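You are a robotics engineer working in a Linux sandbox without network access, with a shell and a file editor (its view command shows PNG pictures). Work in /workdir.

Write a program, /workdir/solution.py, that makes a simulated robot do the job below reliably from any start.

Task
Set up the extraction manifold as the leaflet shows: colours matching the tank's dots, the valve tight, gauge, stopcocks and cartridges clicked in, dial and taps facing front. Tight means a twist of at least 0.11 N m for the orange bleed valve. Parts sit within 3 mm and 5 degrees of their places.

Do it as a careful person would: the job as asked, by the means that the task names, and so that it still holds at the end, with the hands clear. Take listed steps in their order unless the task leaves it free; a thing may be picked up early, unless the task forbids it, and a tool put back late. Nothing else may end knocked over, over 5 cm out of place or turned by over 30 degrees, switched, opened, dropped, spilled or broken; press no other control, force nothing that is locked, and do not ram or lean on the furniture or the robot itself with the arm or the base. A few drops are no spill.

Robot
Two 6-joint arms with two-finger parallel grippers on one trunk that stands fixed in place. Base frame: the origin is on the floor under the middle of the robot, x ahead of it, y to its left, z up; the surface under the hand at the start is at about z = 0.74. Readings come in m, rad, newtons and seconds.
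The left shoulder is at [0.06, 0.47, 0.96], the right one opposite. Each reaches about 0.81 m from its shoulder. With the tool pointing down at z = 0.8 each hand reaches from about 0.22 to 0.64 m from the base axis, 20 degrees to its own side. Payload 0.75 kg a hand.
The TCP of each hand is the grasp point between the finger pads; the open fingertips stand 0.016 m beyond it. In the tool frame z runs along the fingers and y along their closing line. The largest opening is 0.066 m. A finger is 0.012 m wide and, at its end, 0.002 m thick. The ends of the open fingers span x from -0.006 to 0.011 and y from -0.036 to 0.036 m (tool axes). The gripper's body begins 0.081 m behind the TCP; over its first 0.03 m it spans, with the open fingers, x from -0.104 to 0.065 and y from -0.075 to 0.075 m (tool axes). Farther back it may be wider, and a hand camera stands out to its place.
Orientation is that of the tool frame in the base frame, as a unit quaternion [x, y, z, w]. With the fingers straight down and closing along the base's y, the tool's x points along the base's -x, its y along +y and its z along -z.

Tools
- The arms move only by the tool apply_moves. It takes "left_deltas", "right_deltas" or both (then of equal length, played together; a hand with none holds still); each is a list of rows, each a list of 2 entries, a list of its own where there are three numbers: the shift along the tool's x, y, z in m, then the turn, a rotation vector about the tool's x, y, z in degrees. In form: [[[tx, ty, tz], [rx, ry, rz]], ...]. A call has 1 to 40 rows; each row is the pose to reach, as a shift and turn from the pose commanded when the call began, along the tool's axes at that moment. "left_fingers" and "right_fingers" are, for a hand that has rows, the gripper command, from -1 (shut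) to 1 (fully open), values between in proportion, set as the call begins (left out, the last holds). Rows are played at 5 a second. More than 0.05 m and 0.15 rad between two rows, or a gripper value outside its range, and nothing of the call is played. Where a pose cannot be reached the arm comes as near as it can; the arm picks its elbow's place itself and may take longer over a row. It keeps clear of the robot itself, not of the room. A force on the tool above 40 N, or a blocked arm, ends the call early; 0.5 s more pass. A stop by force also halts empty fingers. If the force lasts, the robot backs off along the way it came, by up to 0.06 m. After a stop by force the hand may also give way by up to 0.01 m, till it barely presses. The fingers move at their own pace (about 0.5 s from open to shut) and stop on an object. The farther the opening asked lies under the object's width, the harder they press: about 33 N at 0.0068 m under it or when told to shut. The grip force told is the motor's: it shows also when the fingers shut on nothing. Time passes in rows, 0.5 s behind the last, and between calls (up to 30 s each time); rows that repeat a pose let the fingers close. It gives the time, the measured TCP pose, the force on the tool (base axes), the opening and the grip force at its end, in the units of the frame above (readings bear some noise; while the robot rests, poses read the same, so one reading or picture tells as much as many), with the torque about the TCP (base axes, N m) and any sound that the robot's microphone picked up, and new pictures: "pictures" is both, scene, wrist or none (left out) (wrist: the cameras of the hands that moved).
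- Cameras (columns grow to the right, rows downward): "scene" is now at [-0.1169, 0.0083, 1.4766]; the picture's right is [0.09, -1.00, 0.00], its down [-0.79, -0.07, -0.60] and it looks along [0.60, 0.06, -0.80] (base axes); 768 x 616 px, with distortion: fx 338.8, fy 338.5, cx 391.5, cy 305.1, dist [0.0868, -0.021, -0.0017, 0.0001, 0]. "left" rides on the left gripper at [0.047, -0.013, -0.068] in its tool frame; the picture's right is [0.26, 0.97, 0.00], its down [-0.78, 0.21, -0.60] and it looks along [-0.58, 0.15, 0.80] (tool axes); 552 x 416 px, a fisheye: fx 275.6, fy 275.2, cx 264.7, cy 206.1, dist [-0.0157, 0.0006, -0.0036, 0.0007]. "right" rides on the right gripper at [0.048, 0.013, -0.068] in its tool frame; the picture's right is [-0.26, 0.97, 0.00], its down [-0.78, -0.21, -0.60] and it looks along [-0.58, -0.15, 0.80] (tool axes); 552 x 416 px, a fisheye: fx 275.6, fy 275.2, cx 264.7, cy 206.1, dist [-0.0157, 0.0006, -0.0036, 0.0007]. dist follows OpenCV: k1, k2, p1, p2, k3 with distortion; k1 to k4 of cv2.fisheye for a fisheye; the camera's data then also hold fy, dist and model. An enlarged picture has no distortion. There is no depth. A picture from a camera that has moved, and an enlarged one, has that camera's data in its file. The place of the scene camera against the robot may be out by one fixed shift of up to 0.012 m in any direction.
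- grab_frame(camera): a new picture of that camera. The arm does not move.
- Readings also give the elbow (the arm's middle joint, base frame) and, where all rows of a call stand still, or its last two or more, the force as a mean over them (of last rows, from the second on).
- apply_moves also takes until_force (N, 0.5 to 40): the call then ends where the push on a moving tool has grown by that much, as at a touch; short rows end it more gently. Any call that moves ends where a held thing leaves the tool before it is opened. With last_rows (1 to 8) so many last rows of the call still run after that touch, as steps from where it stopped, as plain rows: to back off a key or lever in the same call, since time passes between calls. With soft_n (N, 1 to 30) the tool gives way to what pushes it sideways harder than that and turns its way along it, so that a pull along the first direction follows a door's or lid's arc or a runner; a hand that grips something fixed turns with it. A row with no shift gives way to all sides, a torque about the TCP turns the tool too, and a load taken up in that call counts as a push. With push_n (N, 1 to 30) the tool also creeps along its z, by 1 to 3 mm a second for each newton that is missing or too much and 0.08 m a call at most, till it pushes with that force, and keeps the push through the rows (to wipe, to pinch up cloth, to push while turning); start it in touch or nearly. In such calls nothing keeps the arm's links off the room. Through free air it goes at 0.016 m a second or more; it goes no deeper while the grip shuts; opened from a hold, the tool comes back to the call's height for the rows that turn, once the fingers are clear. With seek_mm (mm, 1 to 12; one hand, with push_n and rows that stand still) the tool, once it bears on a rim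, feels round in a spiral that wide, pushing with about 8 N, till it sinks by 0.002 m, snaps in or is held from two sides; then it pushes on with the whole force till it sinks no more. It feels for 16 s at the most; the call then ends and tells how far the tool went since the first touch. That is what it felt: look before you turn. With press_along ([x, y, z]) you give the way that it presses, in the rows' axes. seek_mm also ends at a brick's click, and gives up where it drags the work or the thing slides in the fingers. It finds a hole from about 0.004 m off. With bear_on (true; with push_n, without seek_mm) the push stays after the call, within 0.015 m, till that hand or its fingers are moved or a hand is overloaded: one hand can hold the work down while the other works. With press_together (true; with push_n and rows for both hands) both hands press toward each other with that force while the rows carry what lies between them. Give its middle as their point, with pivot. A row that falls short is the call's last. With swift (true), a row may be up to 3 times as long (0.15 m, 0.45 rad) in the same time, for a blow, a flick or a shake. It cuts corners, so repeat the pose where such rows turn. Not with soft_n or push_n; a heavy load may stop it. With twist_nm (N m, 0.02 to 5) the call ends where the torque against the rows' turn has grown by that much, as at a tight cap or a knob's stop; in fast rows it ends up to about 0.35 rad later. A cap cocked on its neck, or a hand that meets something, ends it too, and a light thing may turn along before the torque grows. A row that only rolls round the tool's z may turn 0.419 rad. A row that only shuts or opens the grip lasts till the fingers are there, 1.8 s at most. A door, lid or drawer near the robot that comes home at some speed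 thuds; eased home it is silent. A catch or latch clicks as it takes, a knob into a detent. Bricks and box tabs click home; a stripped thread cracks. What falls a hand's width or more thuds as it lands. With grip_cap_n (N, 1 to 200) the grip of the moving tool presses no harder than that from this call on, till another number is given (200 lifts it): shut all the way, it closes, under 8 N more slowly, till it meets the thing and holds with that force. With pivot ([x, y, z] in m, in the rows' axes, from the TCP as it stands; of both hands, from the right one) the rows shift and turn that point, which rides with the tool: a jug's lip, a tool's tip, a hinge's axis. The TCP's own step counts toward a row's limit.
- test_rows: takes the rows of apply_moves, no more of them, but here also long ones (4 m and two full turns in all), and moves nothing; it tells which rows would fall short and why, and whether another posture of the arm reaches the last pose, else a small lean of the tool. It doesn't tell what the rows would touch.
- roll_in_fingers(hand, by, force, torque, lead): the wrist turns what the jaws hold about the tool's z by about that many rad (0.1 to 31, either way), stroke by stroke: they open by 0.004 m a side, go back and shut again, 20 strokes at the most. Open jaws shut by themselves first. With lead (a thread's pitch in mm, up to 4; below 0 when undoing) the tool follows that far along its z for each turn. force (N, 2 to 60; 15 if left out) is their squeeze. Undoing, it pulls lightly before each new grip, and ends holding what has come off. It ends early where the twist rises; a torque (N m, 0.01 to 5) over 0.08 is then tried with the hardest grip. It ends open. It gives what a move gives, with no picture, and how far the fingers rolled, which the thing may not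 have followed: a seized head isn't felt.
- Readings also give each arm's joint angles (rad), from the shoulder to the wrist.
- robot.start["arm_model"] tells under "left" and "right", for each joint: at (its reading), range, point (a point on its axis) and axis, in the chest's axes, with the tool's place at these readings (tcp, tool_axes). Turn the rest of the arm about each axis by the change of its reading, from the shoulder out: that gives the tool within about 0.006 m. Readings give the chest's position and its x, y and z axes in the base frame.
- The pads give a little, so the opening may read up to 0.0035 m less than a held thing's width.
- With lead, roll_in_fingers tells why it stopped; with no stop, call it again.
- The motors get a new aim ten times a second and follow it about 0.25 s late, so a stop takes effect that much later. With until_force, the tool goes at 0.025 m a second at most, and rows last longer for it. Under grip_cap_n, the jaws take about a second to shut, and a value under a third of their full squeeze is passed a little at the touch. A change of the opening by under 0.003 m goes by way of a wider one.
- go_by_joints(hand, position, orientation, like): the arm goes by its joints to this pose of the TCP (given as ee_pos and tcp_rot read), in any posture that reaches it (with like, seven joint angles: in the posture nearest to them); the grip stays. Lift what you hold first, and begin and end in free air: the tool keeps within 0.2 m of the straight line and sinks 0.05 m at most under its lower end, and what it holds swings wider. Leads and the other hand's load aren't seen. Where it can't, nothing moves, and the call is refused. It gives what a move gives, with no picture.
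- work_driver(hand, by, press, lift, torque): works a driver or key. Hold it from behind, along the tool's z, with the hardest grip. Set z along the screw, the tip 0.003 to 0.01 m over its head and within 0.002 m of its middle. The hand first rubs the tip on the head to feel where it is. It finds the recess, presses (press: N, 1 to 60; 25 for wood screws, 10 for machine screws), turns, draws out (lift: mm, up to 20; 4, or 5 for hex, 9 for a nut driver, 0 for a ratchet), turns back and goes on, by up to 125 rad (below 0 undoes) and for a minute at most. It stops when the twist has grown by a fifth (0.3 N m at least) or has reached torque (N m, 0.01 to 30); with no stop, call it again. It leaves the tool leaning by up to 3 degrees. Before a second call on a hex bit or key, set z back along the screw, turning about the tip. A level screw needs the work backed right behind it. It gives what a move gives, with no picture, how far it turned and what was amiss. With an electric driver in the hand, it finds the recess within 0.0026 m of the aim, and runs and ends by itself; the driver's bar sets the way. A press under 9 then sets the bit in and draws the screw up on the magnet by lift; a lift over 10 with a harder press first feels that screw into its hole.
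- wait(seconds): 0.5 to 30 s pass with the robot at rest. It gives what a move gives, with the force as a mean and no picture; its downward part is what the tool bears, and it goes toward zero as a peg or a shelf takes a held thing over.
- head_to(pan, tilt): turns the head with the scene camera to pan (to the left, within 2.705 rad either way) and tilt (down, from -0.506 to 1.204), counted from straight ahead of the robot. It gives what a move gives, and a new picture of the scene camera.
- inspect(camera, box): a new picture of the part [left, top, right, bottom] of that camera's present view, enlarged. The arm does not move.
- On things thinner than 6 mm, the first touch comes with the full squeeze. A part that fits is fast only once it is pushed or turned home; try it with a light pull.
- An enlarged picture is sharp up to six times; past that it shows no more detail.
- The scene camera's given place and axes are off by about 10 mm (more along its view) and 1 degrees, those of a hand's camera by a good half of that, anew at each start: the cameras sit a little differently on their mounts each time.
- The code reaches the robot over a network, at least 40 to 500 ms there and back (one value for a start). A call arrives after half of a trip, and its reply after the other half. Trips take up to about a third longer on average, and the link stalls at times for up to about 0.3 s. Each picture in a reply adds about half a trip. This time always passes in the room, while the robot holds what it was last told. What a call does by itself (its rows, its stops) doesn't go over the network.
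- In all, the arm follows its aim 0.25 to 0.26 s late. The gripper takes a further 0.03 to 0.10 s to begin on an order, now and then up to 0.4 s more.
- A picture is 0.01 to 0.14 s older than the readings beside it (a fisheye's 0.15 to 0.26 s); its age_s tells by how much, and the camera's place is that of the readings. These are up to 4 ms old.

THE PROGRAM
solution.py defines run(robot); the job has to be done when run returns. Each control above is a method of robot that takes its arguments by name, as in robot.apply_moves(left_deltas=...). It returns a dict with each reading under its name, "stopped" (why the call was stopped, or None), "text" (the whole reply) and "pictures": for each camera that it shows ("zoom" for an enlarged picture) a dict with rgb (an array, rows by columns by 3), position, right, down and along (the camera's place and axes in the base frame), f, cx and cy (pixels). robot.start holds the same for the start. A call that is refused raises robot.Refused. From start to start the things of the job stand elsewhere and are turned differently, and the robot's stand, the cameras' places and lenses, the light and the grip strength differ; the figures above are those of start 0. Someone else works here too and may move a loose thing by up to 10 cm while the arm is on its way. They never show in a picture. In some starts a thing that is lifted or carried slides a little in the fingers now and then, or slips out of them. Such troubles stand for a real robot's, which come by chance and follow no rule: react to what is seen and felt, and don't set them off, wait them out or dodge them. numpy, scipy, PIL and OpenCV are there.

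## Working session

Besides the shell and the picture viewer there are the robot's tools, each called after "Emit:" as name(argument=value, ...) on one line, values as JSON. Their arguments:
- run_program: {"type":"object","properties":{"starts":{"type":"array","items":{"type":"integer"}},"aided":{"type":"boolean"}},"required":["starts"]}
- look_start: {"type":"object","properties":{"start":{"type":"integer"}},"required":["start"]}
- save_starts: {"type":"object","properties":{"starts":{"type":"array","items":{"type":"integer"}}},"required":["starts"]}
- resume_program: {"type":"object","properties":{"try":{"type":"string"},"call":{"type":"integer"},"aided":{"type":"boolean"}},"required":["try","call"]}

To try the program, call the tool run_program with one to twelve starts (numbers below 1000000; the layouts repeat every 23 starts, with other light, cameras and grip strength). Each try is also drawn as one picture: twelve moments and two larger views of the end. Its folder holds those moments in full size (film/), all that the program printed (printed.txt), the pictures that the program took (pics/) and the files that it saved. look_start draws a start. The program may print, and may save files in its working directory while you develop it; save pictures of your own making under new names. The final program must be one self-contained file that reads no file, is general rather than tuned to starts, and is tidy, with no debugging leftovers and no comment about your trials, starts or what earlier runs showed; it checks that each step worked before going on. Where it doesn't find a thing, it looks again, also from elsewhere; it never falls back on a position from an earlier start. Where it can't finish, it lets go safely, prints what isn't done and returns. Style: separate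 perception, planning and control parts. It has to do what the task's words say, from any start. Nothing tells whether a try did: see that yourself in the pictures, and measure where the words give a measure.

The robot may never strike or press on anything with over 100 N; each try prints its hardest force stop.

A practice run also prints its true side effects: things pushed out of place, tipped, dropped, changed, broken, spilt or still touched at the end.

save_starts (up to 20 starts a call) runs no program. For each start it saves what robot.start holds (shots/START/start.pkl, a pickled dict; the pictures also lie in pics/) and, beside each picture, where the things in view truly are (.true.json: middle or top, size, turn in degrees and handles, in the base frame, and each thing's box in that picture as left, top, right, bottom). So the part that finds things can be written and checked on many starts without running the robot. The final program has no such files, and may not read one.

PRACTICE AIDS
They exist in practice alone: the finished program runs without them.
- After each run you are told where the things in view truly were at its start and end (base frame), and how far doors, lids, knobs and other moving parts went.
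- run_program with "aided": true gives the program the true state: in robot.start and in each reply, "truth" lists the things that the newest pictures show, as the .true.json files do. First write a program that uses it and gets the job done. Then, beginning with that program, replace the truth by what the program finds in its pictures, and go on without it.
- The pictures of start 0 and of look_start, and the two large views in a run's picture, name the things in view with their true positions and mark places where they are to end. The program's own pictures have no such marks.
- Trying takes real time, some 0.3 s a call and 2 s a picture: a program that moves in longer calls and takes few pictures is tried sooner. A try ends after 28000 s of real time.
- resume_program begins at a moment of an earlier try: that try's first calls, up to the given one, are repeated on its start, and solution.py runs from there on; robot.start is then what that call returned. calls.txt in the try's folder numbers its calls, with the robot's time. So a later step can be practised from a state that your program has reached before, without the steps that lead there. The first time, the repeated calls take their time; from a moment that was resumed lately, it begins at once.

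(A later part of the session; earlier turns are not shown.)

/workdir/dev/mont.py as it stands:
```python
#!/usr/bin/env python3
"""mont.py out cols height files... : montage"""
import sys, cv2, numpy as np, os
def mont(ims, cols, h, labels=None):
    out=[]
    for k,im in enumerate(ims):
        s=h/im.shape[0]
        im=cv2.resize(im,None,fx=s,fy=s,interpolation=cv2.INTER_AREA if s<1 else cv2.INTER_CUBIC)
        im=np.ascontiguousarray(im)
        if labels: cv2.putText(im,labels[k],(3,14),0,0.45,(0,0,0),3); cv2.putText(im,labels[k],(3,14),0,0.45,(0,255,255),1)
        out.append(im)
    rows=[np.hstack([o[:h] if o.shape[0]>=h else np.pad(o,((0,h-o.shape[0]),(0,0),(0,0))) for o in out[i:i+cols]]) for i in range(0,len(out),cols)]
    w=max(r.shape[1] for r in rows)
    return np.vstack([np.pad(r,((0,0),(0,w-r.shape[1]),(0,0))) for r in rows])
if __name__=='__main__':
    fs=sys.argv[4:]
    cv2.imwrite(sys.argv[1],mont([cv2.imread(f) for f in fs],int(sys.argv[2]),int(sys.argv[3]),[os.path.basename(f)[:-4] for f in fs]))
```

```bash
cd /workdir; cat dev/src/f_zfind.py dev/src/g_plan.py
```

```text
class Finder:
    """Looks for things whose places are not known."""

    FIELD = np.array([(x, y, TABLE_TOP + z) for x in (0.22, 0.78) for y in (-0.75, 0.75) for z in (0, 0.1)])

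    def __init__(self, world):
        self.world = world

    def allowed(self, points):
        """Where a thing may be: over the table, and short of the leaflet and the tub."""
        inside = (self.world.inland(points) > 10 * MM) & (points[..., 0] < 0.85)
        if self.world.tank.found:
            own = apply(inv(self.world.tank.world), points)[..., :2]
            inside &= ~((own > self.world.back.shape.low[:2]) & (own[..., 1:] < self.world.back.shape.high[1])).all(-1)
        return inside

    def floor(self, thing, points):
        """The height of what the thing would rest on at each point."""
        world, heights = self.world, np.full(len(points), TABLE_TOP)
        if thing in (world.tank, world.tray, world.mat):
            return heights + (BOARD + thing.shape.low[2]) * (thing is not world.tank)
        for other in world.things(thing):
            if other in (world.tray, world.mat) or (other.bulky and other.attitudes and not thing.bulky):
                heights = np.maximum(heights, other.world[2, 3] + other.shape.deck(apply(inv(other.world), points)))
        return heights

    def settle(self, thing, place, eye):
        """The place, moved along the line of sight until the thing rests."""
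        middle, lowest = apply(place, thing.shape.middle), apply(place, thing.shape.hull)[:, 2].min()
        levels = TABLE_TOP + np.arange(0.14, -0.001, -0.002)
        shifts = np.outer((levels - lowest) / (middle - eye)[2], middle - eye)
        feet = apply(place, thing.shape.hull[:8]) if thing.bulky else middle[None]
        floors = self.floor(thing, (shifts[:, None] + feet).reshape(-1, 3)).reshape(len(levels), -1).mean(1)
        level = floors[np.argmax(np.abs(floors - levels) < 1.01 * MM)] if not thing.bulky else floors[-3]
        return shifted(place, (middle - eye) * (level - lowest) / (middle - eye)[2])

    def odds(self, thing, place):
        """A part likelier stands than lies, and likeliest in a holder."""
        tray = self.world.tray
        if place[2, 2] < 0.9:
            return 1.0 if place[2, 2] > -0.9 else 0.8
        held = tray.found and np.linalg.norm(apply(tray.world, tray.shape.base) - place[:3, 3], axis=1).min() < 4 * MM
        return 1.4 if held else 1.1

    def guesses(self, chart, thing, pixel, slide, every):
        """The thing's likeliest places round a pixel, the best first, each after how much it explains."""
        heart, eye, found = thing.shape.heart(thing.paint), chart.view.camera.world[:3, 3], []
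        for R in thing.attitudes[::every]:
            height = TABLE_TOP + BOARD + R[2] @ heart - (thing.shape.hull @ R[2]).min()
            place = pose(chart.view.at_height(pixel, height) - R @ heart, R)
            found.append(chart.rate(thing, place, slide * thing.shape.reach))
        found.sort(key=lambda guess: -guess[0] * self.odds(thing, guess[2]))
        step = 1.9 / chart.span(1, found[0][2][:3, 3])
        found = [chart.rate(thing, self.settle(thing, place, eye), step) for _, _, place in found[:12 // every]]
        return sorted(found, key=lambda guess: -guess[0] * self.odds(thing, guess[2]))

    def suppose(self, thing, place, camera):
        """Believe that the thing rests about here, as the camera saw it."""
        world = self.world
        world.put(thing, place, spread(1000, 60))
        middle = thing.middle()
        ray = pose(middle, frame_along(middle - camera.world[:3, 3]))
        across = 5 if thing.bulky else 1.5
        world.belief.observe(thing, camera, ray, ray, spread((across, across, 1000), 60))
        if not isinstance(thing, Part):
            doubt = spread((1000, 1000, 0.3), (0.1, 0.1, 4))
        elif thing.bulky:
            doubt = spread((1000, 1000, 4), (4, 4, 5))
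        elif abs(place[2, 2]) > 0.9:
            doubt = spread((1000, 1000, 1), (1.5, 1.5, 10))
        else:
            doubt = spread((1000, 1000, 2), (12, 5, 8))
        level = pose(middle, frame_along(EZ, place[:3, 2]))
        world.belief.observe(thing, None, level, level, doubt)

    def pin(self, thing, view, pixel):
        """Fit the likeliest places in a near view, and believe the best if it is good enough."""
        world = self.world
        others = [other for other in world.scenery() if other is not thing]
        grain = thing.shape.reach / (40 if thing.bulky else 25) * view.f / norm(view.at_height(pixel, TABLE_TOP) - view.camera.world[:3, 3])
        chart, tried, best = Chart(view, others, max(grain, 2)), [], (0, None)
        for gain, share, place in self.guesses(chart, thing, pixel, 0.2 if thing.bulky else 0.6, 1):
            if len(tried) == 4 or 2.5 * gain < best[0] or share < 0.03:
                break
            if all(norm(step_between(place, other) / [0.02, 0.02, 0.02, 0.45, 0.45, 0.45]) > 1 for other in tried):
                tried.append(place)
                self.suppose(thing, place, view.camera)
                fit = Fit(world.belief, [(view, [thing])], others + [thing]).hunt(500).run()
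                seen, odds, support = inv(view.camera.world) @ thing.world, self.odds(thing, thing.world), fit.support(thing)[0]
                fit.undo()
                gain, share, _ = chart.rate(thing, view.camera.world @ seen)
                worth = gain * (0.5 + support) * odds
                self.note(thing, place, gain, share, support)
                if share > 0.1 and support > 0.45 and share + support > 0.95 and worth > best[0]:
                    best = worth, place
        thing.found = best[1] is not None
        if thing.found:
            self.suppose(thing, best[1], view.camera)
            Fit(world.belief, [(view, [thing])], others + [thing]).hunt(500).run().keep()
        return thing.found

    def note(self, *a):
        pass

    def find(self, thing, camera, wide):
        """Look for a thing in a wide view, then closely where it seems to be."""
        world = self.world
        thing.found = False
        chart = Chart(wide, world.scenery(), 3 if thing.bulky else 1.5)
        every = max(1, len(thing.attitudes) // 24)
        found = [self.guesses(chart, thing, pixel, 0.8, every)[0] for pixel in chart.spots(thing, self.allowed)]
        tried = []
        for _, share, place in sorted(found, key=lambda guess: -guess[0] * guess[1] ** 2):
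            heart = apply(place, thing.shape.heart(thing.paint))
            new = all(norm(heart - other) > 0.5 * thing.shape.reach for other in tried)
            if new and len(tried) < 4 and share > 0.05 and self.allowed(heart):
                tried.append(heart)
                view = world.eyes.zoom(camera, apply(place, thing.shape.hull), 30 * MM)
                if view and self.pin(thing, view, view.project(heart)):
                    return True
        return False

    def survey(self):
        """Find all things from the scene camera, the larger before the smaller."""
        world = self.world
        world.eyes.balances['scene'] = world.eyes.zoom('scene', self.FIELD).balance([world.table])
        wide = world.eyes.zoom('scene', self.FIELD)
        world.table.state, (x, y) = Chart(wide, [], 3).table()
        world.table.shape = slab_shape((-x, x), (-y, y), (-40, 0), TABLE)
        world.back.found = self.find(world.tank, 'scene', wide)
        wide = world.eyes.zoom('scene', world.tank.world[:3, 3] + [[-0.22, -0.56, 0], [-0.22, 0.56, 0], [0.25, 0, 0.08]])
        for thing in [world.parts['lid', None], world.parts['rack', None], world.tray, world.mat]:
            self.find(thing, 'scene', wide)
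        for name in ('valve', 'cartridge', 'stopcock', 'tube', 'gauge'):
            for part in world.parts.values():
                if part.kind.name == name:
                    self.find(part, 'scene', wide)


# ======================================================================================
# Planning
# ======================================================================================


class Obstacles:
    """Things as they stand at one moment."""

    NEAR = 20 * MM

    def __init__(self, things):
        self.things = []
        for thing in things:
            corners = apply(thing.world, thing.shape.hull)
            self.things.append((thing.shape, inv(thing.world), corners.min(0) - self.NEAR, corners.max(0) + self.NEAR))

    def gaps(self, points):
        """How far each point is from the nearest thing, counted up to NEAR."""
        flat = points.reshape(-1, 3)
        gaps, least, most = np.full(len(flat), self.NEAR), flat.min(0), flat.max(0)
        for shape, back, low, high in self.things:
            if (least < high).all() and (most > low).all():
                near = np.flatnonzero(((flat > low) & (flat < high)).all(1))
                if len(near):
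                    gaps[near] = np.minimum(gaps[near], shape.distance(apply(back, flat[near])))
        return gaps.reshape(points.shape[:-1])


class Probes:
    """Points all over a hand, and how much room each should have."""

    def __init__(self, arm):
        fingers = []
        for finger in arm.fingers:
            fine, coarse = finger.shape.skin(4 * MM), finger.shape.skin(12 * MM)
            fingers.append(np.vstack([fine[fine[:, 2] > -22 * MM], coarse[coarse[:, 2] <= -22 * MM]]))
        palm = arm.tool.shape.skin(18 * MM)
        self.shut = np.vstack(fingers + [palm])
        self.sides = np.repeat([-1, 1, 0], [len(points) for points in fingers + [palm]])
        self.margins = np.minimum(0.5 * MM + 0.055 * (FINGERTIP[2] - self.shut[:, 2]), 9 * MM)
        self.corners = np.vstack([self.shut[self.shut[:, 2] > 15 * MM][::4], arm.tool.shape.hull])

    def at(self, opening):
        return self.shut + np.outer(self.sides, EY * opening / 2)


@dataclasses.dataclass
class Access:
    """How wide the fingers open at a part, and where the hand comes from or goes to."""
    opening: float
    back: np.ndarray
    cost: float


@dataclasses.dataclass
class Leg:
    """One hand takes a part to its seat, or sets it down on the way there."""
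    side: str
    grasp: np.ndarray
    width: float
    taking: Access
    target: np.ndarray
    final: bool


class Planner:
    """Finds grasps, places to change the grasp or the hand, and ways there."""

    BACK, LIFT = 35 * MM, 40 * MM
    ROOM = 0.05
    DETOUR = 2.5

    def __init__(self, world):
        self.world = world
        self.probes = {side: Probes(arm) for side, arm in world.arms.items()}

    def effort(self, side, tools, rises):
        """The cost of each tool pose for an arm, by its posture there and above; infinite where it is out of reach."""
        arm = self.world.arms[side]
        above = tools.copy()
        above[:, 2, 3] += rises
        q = arm.angles_for(tools)
        room = np.minimum(arm.chain.room(q), arm.chain.room(arm.angles_for(above)))
        lowest = (tools[:, 2, :3] @ self.probes[side].corners.T).min(1) + tools[:, 2, 3]
        lean = np.arccos(np.clip(-tools[:, 2, 2], -1, 1))
        cost = 0.7 * lean ** 2 + 1.5 * ramp(room, 0.35, 0) ** 2 + 0.25 * q[:, 3] ** 2 + 0.04 * q[:, 5] ** 2
        return np.where((room > self.ROOM) & (lowest > TABLE_TOP), cost, np.inf)

    def access(self, side, tool, width, obstacles, own):
        """The best way for open fingers to come to a tool pose or leave it, or None. Own is the part between them."""
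        arm, probes, best = self.world.arms[side], self.probes[side], None
        ways = [-tool[:3, 2], unit(EZ - tool[:3, 2]), EZ]
        for gap, narrow in ((7 * MM, 0), (4 * MM, 0.25), (2.5 * MM, 0.6)):
            if best and best.cost <= narrow:
                break
            points = apply(tool, probes.at(width + 2 * gap))
            there = (obstacles.gaps(points) - probes.margins).min()
            for k, way in enumerate(ways if there > 0 else []):
                if arm.chain.room(arm.angles_for(shifted(tool, way * self.BACK))) < self.ROOM:
                    continue
                swept = points + np.linspace(0.15, 1, 5)[:, None, None] * way * self.BACK
                spare = min(there, (obstacles.gaps(swept) - probes.margins).min())
                cost = narrow + 0.05 * k + float(ramp(spare, 4 * MM, 0)) ** 2
                if spare > 0 and (not best or cost < best.cost) and own.gaps(swept).min() > 1.5 * MM:
                    best = Access(width + 2 * gap, way * self.BACK, cost)
                    if spare == there:
                        break
        return best

    def stations(self, part, attitudes):
        """Poses in which the part can be set down on the free table, with a cost for each."""
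        world = self.world
        obstacles = Obstacles([t for t in world.things(part) if t is not world.table])
        tank = world.tank.world[:3, 3]
        spots = np.array([(x, y, TABLE_TOP) for x in np.arange(world.table_front + 55 * MM, tank[0] - 0.1, 0.03)
                          for y in np.arange(-0.2, 0.21, 0.04)])
        found = []
        if part.kind.bulky:
            if world.mat.found:
                spots = np.vstack([spots, world.mat.world[:3, 3]])
            skin = part.shape.skin(15 * MM)
            skin = skin[skin[:, 2] < 20 * MM] + EZ * 9 * MM
            for yaw in Kind.HEADINGS * DEG:
                turned = skin @ rot_z(yaw).T
                free = obstacles.gaps(spots[:, None] + turned).min(1) > 8 * MM
                found += [(pose(spot, rot_z(yaw)), 0.0) for spot in spots[free]]
            return found
        ring = np.array([(r * math.cos(a), r * math.sin(a), 5 * MM) for r in (0, 0.02, 0.045) for a in np.arange(8) * math.pi / 4])
        spots = spots[obstacles.gaps(spots[:, None] + ring).min(1) > 15 * MM]
        for spot in sorted(spots, key=lambda p: math.hypot(p[0] - 0.38, p[1]))[:1]:
            for k, attitude in enumerate(attitudes):
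                for yaw in Kind.HEADINGS * DEG:
                    R = rot_z(yaw) @ attitude
                    place = spot - (R @ part.shape.middle) * [1, 1, 0] - EZ * (part.shape.hull @ R[2]).min()
                    found.append((pose(place, R), 0.5 * (k > 0)))
        return found

    def leg(self, part):
        """The first leg of the cheapest way of the part to its seat, or None."""
        kind = part.kind
        lying = [R for R in kind.rests if 0.9 > R[2, 2] > -0.9]
        stages = [lambda: [], lambda: self.stations(part, kind.rests[:1])]
        if lying:
            stages.append(lambda: self.stations(part, kind.rests[:1] + lying))
        best = None
        for legs, stations in enumerate(stages, 1):
            if best is None or best[0] > (legs - 1) * self.DETOUR + 1.5:
                best = self._search(part, stations()) or best

    def _search(self, part, stations):
        """Places and grasps form a graph. Room for the hand is only checked where the cheapest way needs it."""
        kind, sides, seat = part.kind, list(self.world.arms), self.world.seat(part)
        seats = [seat @ pose(rotation=rot_z(yaw)) for yaw in kind.yaws]
        places = np.array([part.world] + seats + [place for place, _ in stations])
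        goal = np.repeat([False, True, False], [1, len(seats), len(stations)])
        toll = np.r_[np.inf, np.zeros(len(seats)), [self.DETOUR + cost for _, cost in stations]]
        tools = (places[:, None] @ kind.grasps).reshape(-1, 4, 4)
        keys = np.round(tools[:, :3].reshape(-1, 12) @ np.sqrt(np.arange(2, 14)), 7)
        _, first, index = np.unique(keys, return_index=True, return_inverse=True)
        rises = np.where(goal, kind.rise, self.LIFT)[first // len(kind.grasps)]
        costs = np.concatenate([self.effort(side, tools[first], rises) for side in sides])
        index = np.hstack([index.reshape(len(places), -1) + k * len(first) for k in range(len(sides))])
        blind = 3 * np.maximum(0.25 - kind.leans, 0)
        extra = np.tile(kind.costs / 2 + np.outer(goal, blind), len(sides))
        useful = np.isfinite(costs[index]).sum(0) > 1
        columns, index, extra = np.flatnonzero(useful), index[:, useful], extra[:, useful]
        obstacles, checked = Obstacles(self.world.things(part)), {}
        while useful.any():
            table = costs[index] + extra
            left, steps = np.where(goal, 0, np.inf), []
            for _ in range(4 if stations else 1):
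                onward = table + (left + toll)[:, None]
                steps.append(onward.argmin(0))
                total = table + onward.min(0)
                steps.append(total.argmin(1))
                left = np.where(goal, 0, total.min(1))
            if not np.isfinite(left[0]):
                return None
            way, place = [], 0
            while not goal[place]:
                column = steps.pop()[place]
                way += [(place, column), (steps[-1][column], column)]
                place = steps.pop()[column]
            new = [(place, column) for place, column in way if index[place, column] not in checked]
            for place, column in new:
                side, g = divmod(columns[column], len(kind.grasps))
                own = Obstacles([Frame(places[place], shape=part.shape)])
                access = self.access(sides[side], places[place] @ kind.grasps[g], kind.widths[g], obstacles, own)
                checked[index[place, column]] = access
                costs[index[place, column]] += access.cost if access else np.inf
            if not new:
                target, column = way[1]
                side, g = divmod(columns[column], len(kind.grasps))
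                return left[0], Leg(sides[side], kind.grasps[g], kind.widths[g], checked[index[0, column]],
                                    places[target], bool(goal[target]))
        return None

    def swing(self, part, opening):
        """The best arc of tool poses, about the origin of a seated knob, for turning it clockwise; and the hand."""
        seat, obstacles, best = self.world.seat(part)[:3, 3], Obstacles(self.world.things(part)), (0, None, None)
        headings = np.arange(180, -180, -5) * DEG
        for (side, arm), lean in itertools.product(self.world.arms.items(), np.arange(0, 51, 10) * DEG):
            arc = np.array([pose(EZ * 25 * MM - R @ [1.5 * MM, 0, 11 * MM], R) for R in (leaning(h, lean) for h in headings)])
            tools, probes = pose(seat) @ arc, self.probes[side]
            q = arm.angles_for(tools)
            free = arm.chain.room(q) > 0.1
            for k in np.flatnonzero(free):
                free[k] = (obstacles.gaps(apply(tools[k], probes.at(opening))) - probes.margins).min() > 3 * MM
            first = 0
            for k in range(len(arc)):
                if not free[k] or not free[k - 1] or np.abs(q[k] - q[k - 1]).max() > 0.25:
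                    first = k
                worth = min(k - first, 24) * (1 - 0.75 * lean)
                if worth > best[0]:
                    best = worth, side, arc[max(first, k - 24):k + 1]
        return best[1:]

    def way(self, side, goal, load=None):
        """Joint angles that lead to the goal over all that is between: the arm is raised at both ends as needed."""
        arm, probes = self.world.arms[side], self.probes[side]
        other = next(a for a in self.world.arms.values() if a is not arm)
        obstacles = Obstacles(self.world.things(load) + other.body)
        points, margins = probes.at(arm.width)[::2], probes.margins[::2]
        if load:
            skin = apply(load.local, load.shape.skin((14 if load.kind.bulky else 7) * MM))
            points, margins = np.vstack([points, skin]), np.r_[margins, np.full(len(skin), 2 * MM)]
        ends = [(obstacles.gaps(apply(arm.pose_at(q), points)) - margins).min() for q in (arm.angles, goal)]
        raised, best = np.array([0, -1, 0, 0, 0, 0]), None
        for up, down in sorted(itertools.product((0, 0.08, 0.17, 0.28, 0.42), repeat=2), key=sum):
            path = [arm.angles + up * raised] * (up > 0) + [goal + down * raised] * (down > 0) + [goal]
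            if (arm.chain.room(np.array(path)) < 0).any():
                continue
            poses = []
            for a, b in zip([arm.angles] + path, path):
                count = math.ceil(norm((b - a) * [0.6, 0.6, 0.4, 0.25, 0.25, 0.12]) / 0.015) + 1
                poses += [arm.pose_at(q) for q in np.linspace(a, b, count + 1)[1:]]
            poses = np.array(poses)
            spare = (obstacles.gaps(points @ poses[:, :3, :3].transpose(0, 2, 1) + poses[:, None, :3, 3]) - margins).min(1)
            wanted = np.full(len(poses), 9 * MM)
            for end, T in zip(ends, (arm.tool.world, poses[-1])):
                wanted = np.minimum(wanted, end - 2 * MM + 0.08 * np.linalg.norm(poses[:, :3, 3] - T[:3, 3], axis=1))
            short = (wanted - spare).max()
            if short <= 0:
                return path
            if best is None or short < best[0]:
                best = short, path, spare.min()
        return best[1] if best and best[2] > min(0, *ends) - 2 * MM else None
```

```bash
cd /workdir; cat dev/src/h_hand.py dev/src/i_job.py
```

```text
# ======================================================================================
# Control
# ======================================================================================


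class Mishap(Exception):
    """A step did not work."""


class Link:
    """Passes calls to the robot and keeps the arms' readings up to date."""

    def __init__(self, robot):
        self.robot, self.arms = robot, []

    def call(self, name, **arguments):
        try:
            reply = getattr(self.robot, name)(**arguments)
        except self.robot.Refused as refusal:
            raise Mishap(f'the robot refused: {refusal}') from None
        for arm in self.arms:
            if f'{arm.side}_ee_pos' in reply:
                arm.read(reply)
        return reply


class Hand:
    """Moves one arm.

    A joint follows its command only once that leads it by enough to overcome weight and friction. The lead is learnt,
    and a pose is met exactly by a last stroke in which every joint turns.
    """

    ROW_SHIFT, ROW_TURN = 0.04, 0.13
    LEAST = np.array([6, 8, 9, 11, 12, 10]) * 1e-3
    SCATTER = spread(0.25, 0.13)
    UNSURE = np.diag(np.tile([1.0, 3.5, 2.5, 1.5, 2.0, 1.0], 2) * 1e-3) ** 2

    def __init__(self, link, arm):
        self.link, self.arm, self.side, self.chain = link, arm, arm.side, arm.chain
        self.command, self.exact = arm.angles.copy(), False
        self.learnt, self.doubt = np.zeros(12), self.UNSURE.copy()
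        self.habit = np.ones(6)

    def lead(self, q, way):
        """By how much the commands must lead joints that arrive at these angles turning this way (-1, 0 or 1 each)."""
        points, _, tool = self.chain.links(q)
        lever = math.hypot(*(0.3 * points[2] + 0.5 * points[3] + 0.2 * tool[:3, 3] - points[1])[:2])
        weight = 1e-3 * np.array([0, -3 - 45 * lever, -7, 0, -1, 0]) + self.learnt[:6]
        friction = 1e-3 * np.array([2.6, 3 + 40 * lever, 8, 3.5, 4, 3]) + self.learnt[6:]
        return weight + way * friction

    def way_to(self, q):
        return np.sign(q - self.arm.angles) * (np.abs(q - self.arm.angles) > self.LEAST / 4)

    def stroke(self, q):
        """A short move through free air to these joint readings."""
        before, way = self.arm.angles, self.way_to(q)
        command = q + self.lead(q, way)
        T = self.chain.forward(command)
        reply = self.link.call('go_by_joints', hand=self.side, position=T[:3, 3].tolist(),
                               orientation=Rotation.from_matrix(T[:3, :3]).as_quat().tolist(),
                               like=np.insert(command, 2, 0.0).tolist())
        self.command, self.exact = command, not reply['stopped']
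        turned = way * (self.arm.angles - before) > self.LEAST / 2
        if self.exact and turned.any() and np.abs(q - self.arm.angles).max() < 0.04:
            slope = np.hstack([np.eye(6), np.diag(way)])[turned]
            back = np.linalg.inv(self.chain.jacobian(q))[turned]
            noise = back @ self.SCATTER @ back.T
            gain = self.doubt @ slope.T @ np.linalg.inv(slope @ self.doubt @ slope.T + noise)
            self.learnt += gain @ (q - self.arm.angles)[turned]
            self.doubt += 0.002 * self.UNSURE - gain @ slope @ self.doubt
        return reply

    def run_up(self, goal, start):
        """The start, moved so that every joint turns well on the way to the goal, but the tool strays as little as can be."""
        need = goal - start
        ways = np.array(list(itertools.product(*[[np.sign(n)] if abs(n) > least else [-1, 1] for n, least in zip(need, self.LEAST)])))
        turns = ways * np.maximum(ways * need, 1.5 * self.LEAST)
        stray = np.linalg.norm((turns - need) @ self.chain.jacobian(goal)[:3].T, axis=1)
        best = np.argmin(stray + 0.7 * MM * (ways != self.habit).sum(1))
        self.habit = ways[best]
        return goal - turns[best]

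    def angles_for(self, T):
        q = self.arm.angles_for(T)
        if np.min(self.chain.room(q)) < 0.005:
            raise Mishap('it is out of reach')
        return q

    def arrive(self, T, back):
        """Bring the tool exactly to a pose nearby, by a run-up that begins so far back."""
        goal = self.angles_for(T)
        self.stroke(self.run_up(goal, self.angles_for(shifted(T, back))))
        self.stroke(goal)

    def play(self, commands, **options):
        """One call through these joint commands."""
        origin = self.chain.forward(self.command)
        steps = [step_between(origin, self.chain.forward(q)) for q in commands]
        rows = [[step[:3].tolist(), (step[3:] / DEG).tolist()] for step in steps]
        reply = self.link.call('apply_moves', **{f'{self.side}_deltas': rows}, **options)
        self.command = commands[-1].copy()
        if reply['stopped'] or 'push_n' in options:
            self.command, self.exact = self.arm.angles.copy(), False
        return reply

    def rows_through(self, aims, pace=1.0):
        """Joint commands, one for each row, that go through the aims."""
        commands = [self.command]
        for aim in aims:
            count = 1
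            while True:
                rows = np.linspace(commands[-1], aim, count + 1)
                poses = [self.chain.forward(row) for row in rows]
                size = max(max(norm(s[:3]) / self.ROW_SHIFT, norm(s[3:]) / self.ROW_TURN)
                           for s in map(step_between, poses, poses[1:])) / pace
                if size <= 1:
                    break
                count = max(count + 1, math.ceil(count * size))
            commands += list(rows[1:])
        return commands[1:]

    def follow(self, path, pace=1.0, rest=0, **options):
        """Take the joint readings through the path."""
        aims, q = [], self.arm.angles
        for goal in path:
            way = np.sign(goal - q) * (np.abs(goal - q) > self.LEAST / 4)
            if not aims and np.abs(q + self.lead(q, way) - self.command).max() > 0.015:
                aims.append(q + self.lead(q, 0.7 * way))
            aims.append(goal + self.lead(goal, way))
            q = goal
        travel = min(1.0, norm(q - self.arm.angles) / 1.5)
        self.doubt = (1 - travel) * self.doubt + travel * self.UNSURE / 2
        commands = self.rows_through(aims, pace)
        commands += commands[-1:] * rest
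        for k in range(0, len(commands), 30):
            reply = self.play(commands[k:k + 30], **options)
            if reply['stopped']:
                break
        return reply

    def line(self, T, spacing=12 * MM):
        """Joint angles along the straight way from the tool's pose to this one."""
        here = self.arm.tool.world
        step = step_between(here, T)
        count = max(1, math.ceil(max(norm(step[:3]) / spacing, norm(step[3:]) / 0.1)))
        return self.angles_for(np.array([nudged(here, step * k / count) for k in range(1, count + 1)]))

    def press(self, force, **options):
        """Let the robot creep straight down until it presses with the force."""
        along = -self.arm.tool.world[2, :3]
        return self.play([self.command] * 3, push_n=force, press_along=along.tolist(), **options)

    def fingers(self, opening):
        return {f'{self.side}_fingers': float(np.clip(2 * opening / WIDEST - 1, -1, 1))}

    def grip(self, opening, **options):
        return self.play([self.command] * 3, **self.fingers(opening), **options)


# ======================================================================================
# The job
# ======================================================================================


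class Job:
    ORDER = ('valve', 'gauge', 'rack', 'tube', 'lid', 'stopcock', 'cartridge')
    CLICKING = ('gauge', 'stopcock', 'cartridge')
    HOVER, WATCH = 2.5 * MM, 14 * MM

    def __init__(self, robot):
        self.link = Link(robot)
        self.world = World(self.link)
        self.planner = Planner(self.world)
        self.hands = {side: Hand(self.link, arm) for side, arm in self.world.arms.items()}
        self.parked = set()

    # Moving about

    def travel(self, side, T, load=None, **options):
        hand = self.hands[side]
        self.park(*(other for other in SIDES if other != side))
        self.parked.discard(side)
        if not hand.exact:
            hand.stroke(hand.arm.angles)
        path = self.planner.way(side, hand.angles_for(T), load)
        if path is None:
            raise Mishap('no free way was found')
        reply = hand.follow(path, **options)
        if reply['stopped']:
            raise Mishap(reply['stopped'])

    def rest_pose(self, side):
        return pose([0.27, 0.42 * SIDES[side], 1.03], leaning(0, 0.15))

    def park(self, *sides):
        for side in sides:
            if side not in self.parked:
                hand = self.hands[side]
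                goal = hand.angles_for(self.rest_pose(side))
                hand.follow(self.planner.way(side, goal) or [goal])
                self.parked.add(side)

    # Getting to know the room

    def prepare(self):
        for side, hand in self.hands.items():
            hand.stroke(hand.arm.angles)
            self.park(side)
        picture = self.link.call('head_to', pan=0.0, tilt=0.88)['pictures']['scene']
        self.world.put(self.world.camera, camera_pose(picture), spread((7, 7, 12), 0.7))
        self.survey()
        for side, hand in self.hands.items():
            for opening in (16 * MM, WIDEST):
                hand.grip(opening)
                self.world.study_fingers(side)
            self.calibrate(side)

    def calibrate(self, side):
        world, s = self.world, SIDES[side]
        near = [world.parts['rack', None], world.parts['lid', None]] if s > 0 else [world.tray]
        near = [thing for thing in near if thing.found] or [world.tank]
        tank = world.tank.world[:3, 3]
        for targets, point, distance, heading, lean in (
                ([world.tank], tank + [0, s * 0.05, 0.09], 0.25, -0.6, 0.6),
                ([world.tank], tank + [0, s * 0.1, 0.09], 0.22, -1.3, 0.5),
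                (near, near[0].world[:3, 3] + EZ * 0.07, 0.23, 0.2, 0.3)):
            arm = world.arms[side]
            for more in (0, 0.15, 0.3, 0.45):
                R = leaning(s * heading, lean + more)
                T = pose(point - R @ (arm.camera.local[:3, 3] + unit([-0.12, 0, 1]) * distance), R)
                if arm.chain.room(arm.angles_for(T)) > 0.08:
                    self.travel(side, T, rest=1)
                    fit = world.study(targets, [side])
                    fit.keep() if fit.support(targets[0])[0] > 0.5 else fit.undo()
                    break

    # Taking and placing

    def neighbours(self, part, aim):
        middle = aim.mean(0)
        return [thing for thing in self.world.things(part) if thing.shape.traceable
                and thing.shape.distance(apply(inv(thing.world), middle[None]))[0] < 0.06 and thing in (self.world.tank, self.world.tray)]

    def take(self, part, leg):
        world, hand, back = self.world, self.hands[leg.side], leg.taking.back
        planned = part.world @ leg.grasp
        watch = shifted(planned, back + EZ * 20 * MM)
        if hand.chain.room(hand.arm.angles_for(watch)) < 0.02:
            watch = shifted(planned, back)
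        self.travel(leg.side, watch, rest=1, **hand.fingers(leg.taking.opening))
        fit = world.study([part] + self.neighbours(part, part.points()), [leg.side], part.points(), 15 * MM)
        if fit.support(part)[0] < 0.3:
            fit.undo()
            raise Mishap('it is not seen where it was')
        fit.keep()
        hand.arrive(part.world @ leg.grasp, back)
        hand.grip(0)
        if abs(hand.arm.width + 1.2 * MM - leg.width) > 2.5 * MM:
            raise Mishap('the fingers did not shut on it')
        world.belief.attach(part, hand.arm.tool)
        hand.follow(hand.line(shifted(hand.arm.tool.world, EZ * Planner.LIFT)))

    def bring(self, part, leg):
        """Carry the part until it hovers exactly over its target. Gives the target's pose, as it is learnt."""
        world, hand, kind = self.world, self.hands[leg.side], part.kind
        carrier = world.carrier(part)[0] if leg.final else world.table
        local = inv(carrier.world) @ leg.target
        depth, rise = (kind.depth, kind.rise) if leg.final else (0, 30 * MM)

        def tool_at(height):
            return shifted(carrier.world @ local, EZ * height) @ inv(part.local)

        def look(doubt):
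            world.belief.doubt(part, doubt, 1.0)
            mouth = apply(carrier.world @ local, [[0, 0, depth], [0, 0, depth - 8 * MM]])
            fit = world.study([part] + [carrier] * leg.final, [leg.side] + ['scene'] * leg.final, np.vstack([part.points(), mouth]))
            if fit.support(part)[0] < 0.3:
                fit.undo()
                raise Mishap('it is not seen in the fingers')
            fit.keep()

        self.travel(leg.side, tool_at(rise), part)
        if rise > depth + self.WATCH + 20 * MM:
            hand.follow(hand.line(tool_at(depth + self.WATCH + 10 * MM)))
        hand.arrive(tool_at(depth + self.WATCH), EZ * 10 * MM)
        look(spread(1, 1.5))
        for attempt in range(4):
            hand.arrive(tool_at(depth + self.HOVER), EZ * 10 * MM)
            if attempt == 0 and leg.final:
                look(spread(0.2, 0.3))
            miss = (inv(carrier.world @ local) @ part.world)[:3, 3]
            if norm(miss[:2]) < 0.5 * MM:
                break
        return tool_at

    def lower(self, hand, tool_at):
        """Let the part down until it bears lightly; gives how high it then is."""
        def height():
            return hand.arm.tool.world[2, 3] - tool_at(0)[2, 3]

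        aim = height()
        while aim > -6 * MM and height() - aim < 1.3 * MM:
            aim = max(aim - 12 * MM, 1.5 * MM) if aim > 3.5 * MM else aim - 1.6 * MM
            hand.follow([hand.angles_for(tool_at(aim))])
        return height()

    def let_go(self, part, leg):
        world, hand = self.world, self.hands[leg.side]
        world.belief.attach(part, None)
        access = self.planner.access(leg.side, hand.arm.tool.world, leg.width, Obstacles(world.things(part)), Obstacles([part]))
        access = access or Access(leg.width + 6 * MM, EZ * Planner.BACK, 0)
        hand.grip(access.opening)
        hand.follow(hand.line(shifted(hand.arm.tool.world, access.back)), rest=1)
        world.belief.doubt(part, spread(1, 1.5), 1.0)
        if leg.final:
            targets = [part, world.carrier(part)[0]]
        else:
            targets = [part]
            rest = part.world.copy()
            rest[:3, :3] = rot(np.cross(rest[:3, :3] @ leg.target[2, :3], EZ)) @ rest[:3, :3]
            rest[2, 3] = leg.target[2, 3]
        fit = world.study(targets, [leg.side, 'scene'], part.points())
        if fit.support(part)[0] < 0.3:
            fit.undo()
            raise Mishap('it did not stay where it was put')
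        fit.keep()

    def move(self, part):
        leg = self.planner.leg(part)
        if leg is None:
            raise Mishap('no way to grasp and place it was found')
        hand = self.hands[leg.side]
        self.take(part, leg)
        tool_at = self.bring(part, leg)
        if not leg.final:
            self.lower(hand, tool_at)
        elif part.kind.name in self.CLICKING:
            if 'snap' not in hand.press(9, seek_mm=2.5)['text']:
                raise Mishap('it did not click')
        elif part.kind.name == 'valve':
            self.screw(part, hand, tool_at)
        elif self.lower(hand, tool_at) > 6 * MM:
            raise Mishap('it did not go down')
        self.let_go(part, leg)
        part.seated = leg.final
```

```bash
cd /workdir; cat dev/x3.py dev/lg dev/lib.py dev/t_find.py dev/fake.py; cat solution.py | head -60; ls runs | tail -30
```

```text
"""Development harness: logging, overlays, truth-based survey, state dumps."""
exec(open('/workdir/dev/lib.py').read())
import re,traceback
def log(*a):
    with open('log.txt','a') as f: print(*a,file=f)
class D: n=0; truth=None; shots=0; reply=None; tag=''; views=[]; job=None; t=0; dumps=True
_call=Link.call
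def call(s,name,**kw):
    try: r=_call(s,name,**kw)
    finally: D.n+=1
    D.reply=r; D.t=r.get('t',D.t)
    if r.get('truth'): D.truth=r['truth']
    extra=[l for l in r['text'].split('\n') if re.search('heard|went since|stopped|short|amiss|rolled',l)]
    if extra: log('   call',D.n,name,extra)
    return r
Link.call=call
def truth_pose(t,part):
    R=rot_z((t['yaw']+90)*DEG)@rot_y(-t['tilt']*DEG*(t['tilt']>20)); return pose(np.array(t['centre'])-R@part.shape.middle,R)
def part_of(w,name):
    ws=name.split(); col={v:k for k,v in COLOURS.items()}.get(ws[0]); return w.parts.get((ws[-1],col))
def err(part):
    for t in D.truth or []:
        if part_of(D.job.world,t['name']) is part:
            return 'err %s tilt %s/%.0f'%(((apply(part.world,part.shape.middle)-t['centre'])/MM).round(1),t['tilt'],angle_between(part.world[:3,2],EZ)/DEG)
    return ''
_study=World.study
def study(s,targets,cameras,*a,**k):
    t0=time.process_time(); before=targets[0].local.copy(); f=_study(s,targets,cameras,*a,**k)
    for v,tg in f.sightings:
        cv2.imwrite('v%03d_%s.jpg'%(D.shots,targets[0].name.replace(' ','_')),draw(v,tg,s.scenery(),f)); D.shots+=1
        if D.keep_views: pickle.dump(dict(truth=D.truth,scene=v.camera is s.camera,image=(v.image*255).round().astype(np.uint8),f=v.f,centre=v.centre,cam=v.camera.world,things={t.name:t.world for t in s.things()},targets=[getattr(t,'name',None) for t in tg],body={h:[b.world for b in a.body] for h,a in s.arms.items()}),open('view%03d.pkl'%(D.shots-1),'wb'))
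    log('  study v%d'%(D.shots-len(f.sightings)),'+'.join(c[0] for c in cameras),*[t.name+' '+','.join('%.2f/%d'%f.support(t,v) for v,_ in f.sightings) for t in targets[:3]],*['f %.2f'%np.mean([f.support(t)[0] for t in s.arms[c].fingers]) for c in cameras if c!='scene'],'sur %.1f'%f.surprise(),'moved',d6(step_between(before,targets[0].local)).round(1),err(targets[0]) if isinstance(targets[0],Part) else '','%.1fs'%(time.process_time()-t0))
    return f
D.keep_views=True
_sf=World.study_fingers
def sf(s,side):
    a=s.arms[side]; b=a.camera.local.copy(); f=_sf(s,side); v=f.sightings[0][0]
    cv2.imwrite('v%03d_fingers.jpg'%D.shots,draw(v,a.fingers,a.fingers,f)); D.shots+=1
    log('  fingers v%d'%(D.shots-1),side,'w %.1f'%(a.width/MM),*['%.2f/%d'%f.support(t) for t in a.fingers],'sur %.1f'%f.surprise(),d6(step_between(b,a.camera.local)).round(1)); return f
World.study_fingers=sf
World.study=study
_leg=Planner.leg
def leg(s,part,*a,**k):
    t0=time.process_time(); l=_leg(s,part,*a,**k)
    if l is None: log('PLAN',part.name,'none'); return l
    R=l.grasp[:3,:3]; tl=lambda T:'%.0f@%.0f'%(angle_between(T[:3,2],-EZ)/DEG,math.atan2(T[1,1],T[0,1])/DEG-90)
    log('PLAN call',D.n,'t %.0f'%D.t,part.name,l.side,'final' if l.final else 'to %s'%l.target[:3,3].round(3),'h %.0f'%(apply(l.grasp,FINGERTIP-EZ*Kind.DEPTH)[2]/MM),'lean %.0f'%(math.atan2(-R[2,0],-R[2,2])/DEG),'pick',tl(part.world@l.grasp),'put',tl(l.target@l.grasp),'gap %.1f'%((l.taking.opening-l.width)/2/MM),'%.1fs'%(time.process_time()-t0))
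    return l
Planner.leg=leg
_lower=Job.lower
def lower(s,hand,tool_at,*a):
    n=D.n; h=_lower(s,hand,tool_at,*a); log('  lower %.1f calls %d'%(h/MM,D.n-n),'off',((hand.arm.tool.world-tool_at(0))[:3,3]/MM).round(1)); return h
Job.lower=lower
_bring=Job.bring
def bring(s,part,leg,*a):
    n=D.n; f=_bring(s,part,leg,*a); a=s.hands[leg.side].arm
    log('  hover',d6(step_between(f(0)@part.local,part.world)).round(1),'inhand',d6(step_between(inv(leg.grasp),part.local)).round(1),'w %.1f'%(a.width/MM),'calls',D.n-n); return f
Job.bring=bring
def truth_survey(s):
    w=s.world; s.link.call('grab_frame',camera='scene')
    for t in D.truth:
        p=part_of(w,t['name']); w.put(p,truth_pose(t,p),spread((1.5,1.5,.5),(1,1,1.5)) if t['tilt']==0 else spread(3,(5,5,25) if t['tilt']>20 else 6))
    tubes=[w.parts['tube',c] for c in COLOURS]; R=tubes[0].world[:3,:3]; o=np.mean([t.world[:3,3] for t in tubes],0)-R@[TUBE_ROW*MM,0,0]; o[2]=0.75
    w.put(w.tray,pose(o,R),spread((2,2,.2),(.1,.1,1))); w.put(w.tank,pose([o[0]+0.0415,o[1]+0.33,TABLE_TOP]),spread((3,3,.2),(.1,.1,1))); w.back.found=True
    w.table_front=o[0]-0.21; w.put(w.mat,pose([o[0]+0.004,o[1]+0.68,0.75]),spread(1,1))
    small=[p for p in w.parts.values() if not p.kind.bulky and p.world[2,2]>0.9]
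    for tg in ([w.tray]+small,[w.tank],[w.parts['rack',None]],[w.parts['lid',None]]): w.study(tg,['scene']).keep()
def dump(job,name):
    robot=job.link.robot; job.link.robot=None
    try: pickle.dump((job,D.n),open(name,'wb'))
    finally: job.link.robot=robot
    log('DUMP',name,'call',D.n)
def load(robot,name):
    job,D.n=pickle.load(open(name,'rb')); job.link.robot=robot; D.job=job; D.truth=robot.start.get('truth')
    w=job.world; kinds=make_kinds(); w.tank.shape,w.tray.shape,w.mat.shape=tank_shape(),tray_shape(),mat_shape()
    for (k,c),p in w.parts.items(): p.kind=kinds[k]; p.shape=p.kind.shape(c)
    return job
def say(tag,h):
    r=D.reply; log(tag,'F',r.get(h+'_ft_force'),'w',r.get(h+'_gripper_width'),'g',r.get(h+'_grasp_force'),'tq',r.get(h+'_wrist_torque'))
#!/bin/bash
# compact log: lg RUN [from-line]
for d in /workdir/runs/$1*; do echo "== $d"; tail -n +${2:-1} $d/log.txt | sed -e 's/\[ */[/g; s/  */ /g; s/apply_moves//; s/the commanded pose is now the measured one//; s/the [a-z]* tool went since the first touch/went/; s/stopped in row [0-9]* ([a-z]* hand): it sank and bears again, or is held from two sides/sank/' | grep -v '^ File\|^ *[~^]*$' | cut -c1-200; done
import glob,os,sys,pickle,time,json
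_src=''.join(open(f).read() for f in sorted(glob.glob('/workdir/dev/src/*.py')))
open('/tmp/_lib_all.py','w').write(_src)
exec(compile(_src,'/tmp/_lib_all.py','exec'))
sys.path.insert(0,'/workdir/dev')
from mont import mont
np.set_printoptions(suppress=True,linewidth=170,precision=4)
def campose(p): return pose(p['position'],Rotation.from_matrix(np.array([p['right'],p['down'],p['along']]).T).as_matrix())
def rpose(r,s): return pose(r[s+'_ee_pos'],Rotation.from_quat(r[s+'_tcp_rot']).as_matrix())
def d6(v): return np.r_[v[:3]/MM,v[3:]/DEG].round(2)
def draw(view,targets,things,fit=None,s=1,spacing=5):
    im=np.ascontiguousarray((view.image[:,:,::-1]*255).astype(np.uint8))
    if s!=1: im=cv2.resize(im,None,fx=s,fy=s,interpolation=cv2.INTER_CUBIC)
    e=None
    if fit is not None:
        for x in fit.edges:
            if x.view is view: e=x
    if e is None: e=Edges(view,targets,things,spacing); ok=np.ones(len(e),bool)
    else: ok=e.matched
    px=e.pixels
    if len(e): 
        for k,t in enumerate(e.targets):
            m=e.owner==k; px[m]=view.project(apply(t.world,e.own[m]))
    for p,o in zip(px,ok):
        cv2.circle(im,tuple((((p+0.5)*s-0.5)*16).round().astype(int)),18,(255,0,255) if o else (255,255,0),-1,cv2.LINE_AA,4)
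    return im
exec(open('/workdir/dev/fake.py').read())
V=int(os.environ.get('V',0))
if V: Finder.note=lambda s,t,place,g,sh,su: print('    try',t.name,place[:3,3].round(3),'tilt %.0f'%(angle_between(place[:3,2],EZ)/DEG),'yaw %.0f'%yaw_of(place),'gain %.0f share %.2f sup %.2f'%(g,sh,su))
def yaw_of(T):
    R=T[:3,:3]; return (math.atan2(R[1,0],R[0,0]) if abs(R[2,2])>.9 else math.atan2(R[1,2],R[0,2]))/DEG
only=os.environ.get('ONLY')
for k in [int(a) for a in sys.argv[1:]] or KS:
    r,w=fake_world(k); F=Finder(w); t0=time.time(); rec={}
    _pin=Finder.pin
    def pin(thing,view,pixel):
        ok=_pin(F,thing,view,pixel)
        if ok:
            others=[o for o in w.scenery() if o is not thing]; grain=thing.shape.reach/(40 if thing.bulky else 25)*view.f/1.0
            f=Fit(w.belief,[(view,[thing])],w.scenery()).run((4,)); rec[thing]=(Chart(view,others,max(grain,2)).rate(thing,thing.world)[1],f.support(thing)[0]); f.undo()
        return ok
    F.pin=pin
    F.survey()
    ps={part_of(w,n):t for n,t in r.truth.items()}
    E={p:p.middle()-t['centre'] for p,t in ps.items() if p.found}; bias=np.median([e for p,e in E.items() if not p.bulky],0)
    print('==',k,'%.0fs'%(time.time()-t0),'pics',r.n,'bias',(bias/MM).round(0),'tank',w.tank.world[:3,3].round(3),*['%s %s'%(t.name,'%.2f/%.2f'%rec[t] if t.found else 'NO') for t in (w.tank,w.tray,w.mat)],'min share %.2f sup %.2f'%tuple(np.min([rec[p] for p in ps if p.found],0)))
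    for p,t in ps.items():
        if not p.found: print('  MISSING',p.name); continue
        e=(E[p]-bias*(not p.bulky))/MM; tilt=angle_between(p.world[:3,2],EZ)/DEG; dy=wrap((yaw_of(p.world)-90-t['yaw'])*DEG)/DEG
        if p.kind.name=='rack': dy=(dy+90)%180-90
        if norm(e)>(25 if p.bulky else 4) or abs(tilt-t['tilt'])>6 or (abs(dy)>10 and not p.kind.round and t['tilt']<20) or V or t['tilt']>20: print('  ',p.name,'err',e.round(0),'tilt %.0f/%d'%(tilt,t['tilt']),'dyaw %.0f'%dy,'%.2f/%.2f'%rec[p])
    ims=[]
    for tg in ([p for p in ps if not p.bulky and p.found]+[w.tray]*w.tray.found,[t for t in (w.parts['rack',None],w.parts['lid',None],w.mat,w.tank) if t.found]):
        v=w.eyes.zoom('scene',np.vstack([t.points() for t in tg])); cv2.imwrite('/tmp/f%d_%d.png'%(k,len(ims)),draw(v,tg,w.scenery(),spacing=6)); ims.append(0)
"""Offline scene camera from mosaics."""
exec(open('/workdir/dev/lib.py').read())
KS=[0,24,2,3,4,5,29,7,31,32,33,34]
class FakeRobot:
    class Refused(Exception): pass
    def __init__(s,k):
        m=s.m=pickle.load(open('/workdir/mosaics/%d.pkl'%k,'rb')); s.start=m['start']; s.whole=m['whole']; s.truth=m['truth']; s.n=0
        w=s.whole; s.K=np.array([[w['f'],0,w['cx']-.5],[0,w['fy'],w['cy']-.5],[0,0,1]]); s.F=w['f']*6
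        a,b=s.undist([[0,0],[768,616]]); lo=np.array([-1.05,-.62]); hi=np.array([1.05,.62]); s.c=-lo*s.F; size=((hi-lo)*s.F).astype(int)
        fn='/tmp/big%d.npy'%k
        if os.path.exists(fn): s.big=np.load(fn); return
        Kn=np.array([[s.F,0,s.c[0]],[0,s.F,s.c[1]],[0,0,1]])
        mx,my=cv2.initUndistortRectifyMap(s.K,w['dist'],None,Kn,tuple(size),cv2.CV_32FC1); big=cv2.remap(w['rgb'],mx,my,cv2.INTER_CUBIC)
        for t in m['tiles']:
            im=cv2.imdecode(t['rgb'],1); q=s.F/t['f']; A=np.array([[q,0,s.c[0]-q*(t['cx']-.5)],[0,q,s.c[1]-q*(t['cy']-.5)]])
            mask=np.zeros(im.shape[:2],np.uint8); mask[6:-6,6:-6]=1
            wi=cv2.warpAffine(im,A,tuple(size),flags=cv2.INTER_CUBIC); wm=cv2.warpAffine(mask,A,tuple(size),flags=cv2.INTER_NEAREST)>0; big[wm]=wi[wm]
        s.big=big; np.save(fn,big)
    def undist(s,px): return cv2.undistortPoints(np.array(px,float).reshape(-1,1,2)-.5,s.K,s.whole['dist']).reshape(-1,2)
    def inspect(s,camera,box):
        s.n+=1; l,t,r,b=box; xm,ym=(l+r)/2,(t+b)/2
        p=s.undist([[l,ym],[r,ym],[xm,t],[xm,b]]); lo=np.array([p[0,0],p[2,1]]); hi=np.array([p[1,0],p[3,1]])
        f=min(768/(hi-lo)[0],616/(hi-lo)[1],s.F*1.02); size=((hi-lo)*f).round().astype(int); c=-lo*f
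        q=f/s.F; src=s.big if q>.7 else cv2.GaussianBlur(s.big,(0,0),.35/q)
        im=cv2.warpAffine(src,np.array([[q,0,c[0]-.5-q*s.c[0]],[0,q,c[1]-.5-q*s.c[1]]]),tuple(size),flags=cv2.INTER_LINEAR)
        return dict(pictures=dict(zoom=dict({k:s.whole[k] for k in ('position','right','down','along')},rgb=im,f=f,cx=c[0],cy=c[1])))
def part_of(w,name):
    ws=name.split(); col={v:k for k,v in COLOURS.items()}.get(ws[0]); return w.parts.get((ws[-1],col))
def fake_world(k):
    r=FakeRobot(k); link=Link(r); w=World(link)
    for a in w.arms.values():
        a.joints.angles=a.chain.inverse(pose([0.27,0.42*SIDES[a.side],1.03],leaning(0,0.15))); T=a.chain.forward(a.angles)
        a.read({a.side+'_joint angles':np.insert(a.angles,2,0),a.side+'_ee_pos':T[:3,3],a.side+'_tcp_rot':Rotation.from_matrix(T[:3,:3]).as_quat(),a.side+'_gripper_width':.066})
    w.put(w.camera,camera_pose(r.whole),spread((7,7,12),0.7))
    return r,w
import sys; sys.path.insert(0,'/workdir/dev')
from x3 import *
def run(robot):
    j=Job(robot); k=int(os.getcwd().split('start')[-1])
    for side,hand in j.hands.items(): hand.stroke(hand.arm.angles); j.park(side)
    r=robot.head_to(pan=0.0,tilt=0.88); whole=r['pictures']['scene']; truth={t['name']:t for t in r['truth']}; tiles=[]
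    for y in (170,260,350):
        for x in range(70,600,116):
            r=robot.inspect(camera='scene',box=[x,y,x+128,y+103]); p=r['pictures']['zoom']; p['rgb']=cv2.imencode('.jpg',p['rgb'],[1,96])[1]; tiles.append(p)
            truth.update({t['name']:t for t in r.get('truth') or []})
    pickle.dump(dict(start=robot.start,whole=whole,tiles=tiles,truth=truth,reply={k:v for k,v in D.reply.items() if k!='pictures'}),open('/workdir/mosaics/%d.pkl'%k,'wb'))
    for side in SIDES: robot.wait(seconds=.5)
012_start0
013_start0
014_start0
014_start2
014_start5
015_start0
016_start0
017_start1
018_start1
019_start1
020_start1
020_start6
021_start6
022_start6
023_start6
024_start6
025_start6
026_start6
027_start0
027_start2
027_start3
027_start4
027_start5
027_start7
028_start24
028_start29
028_start31
028_start32
028_start33
028_start34
```

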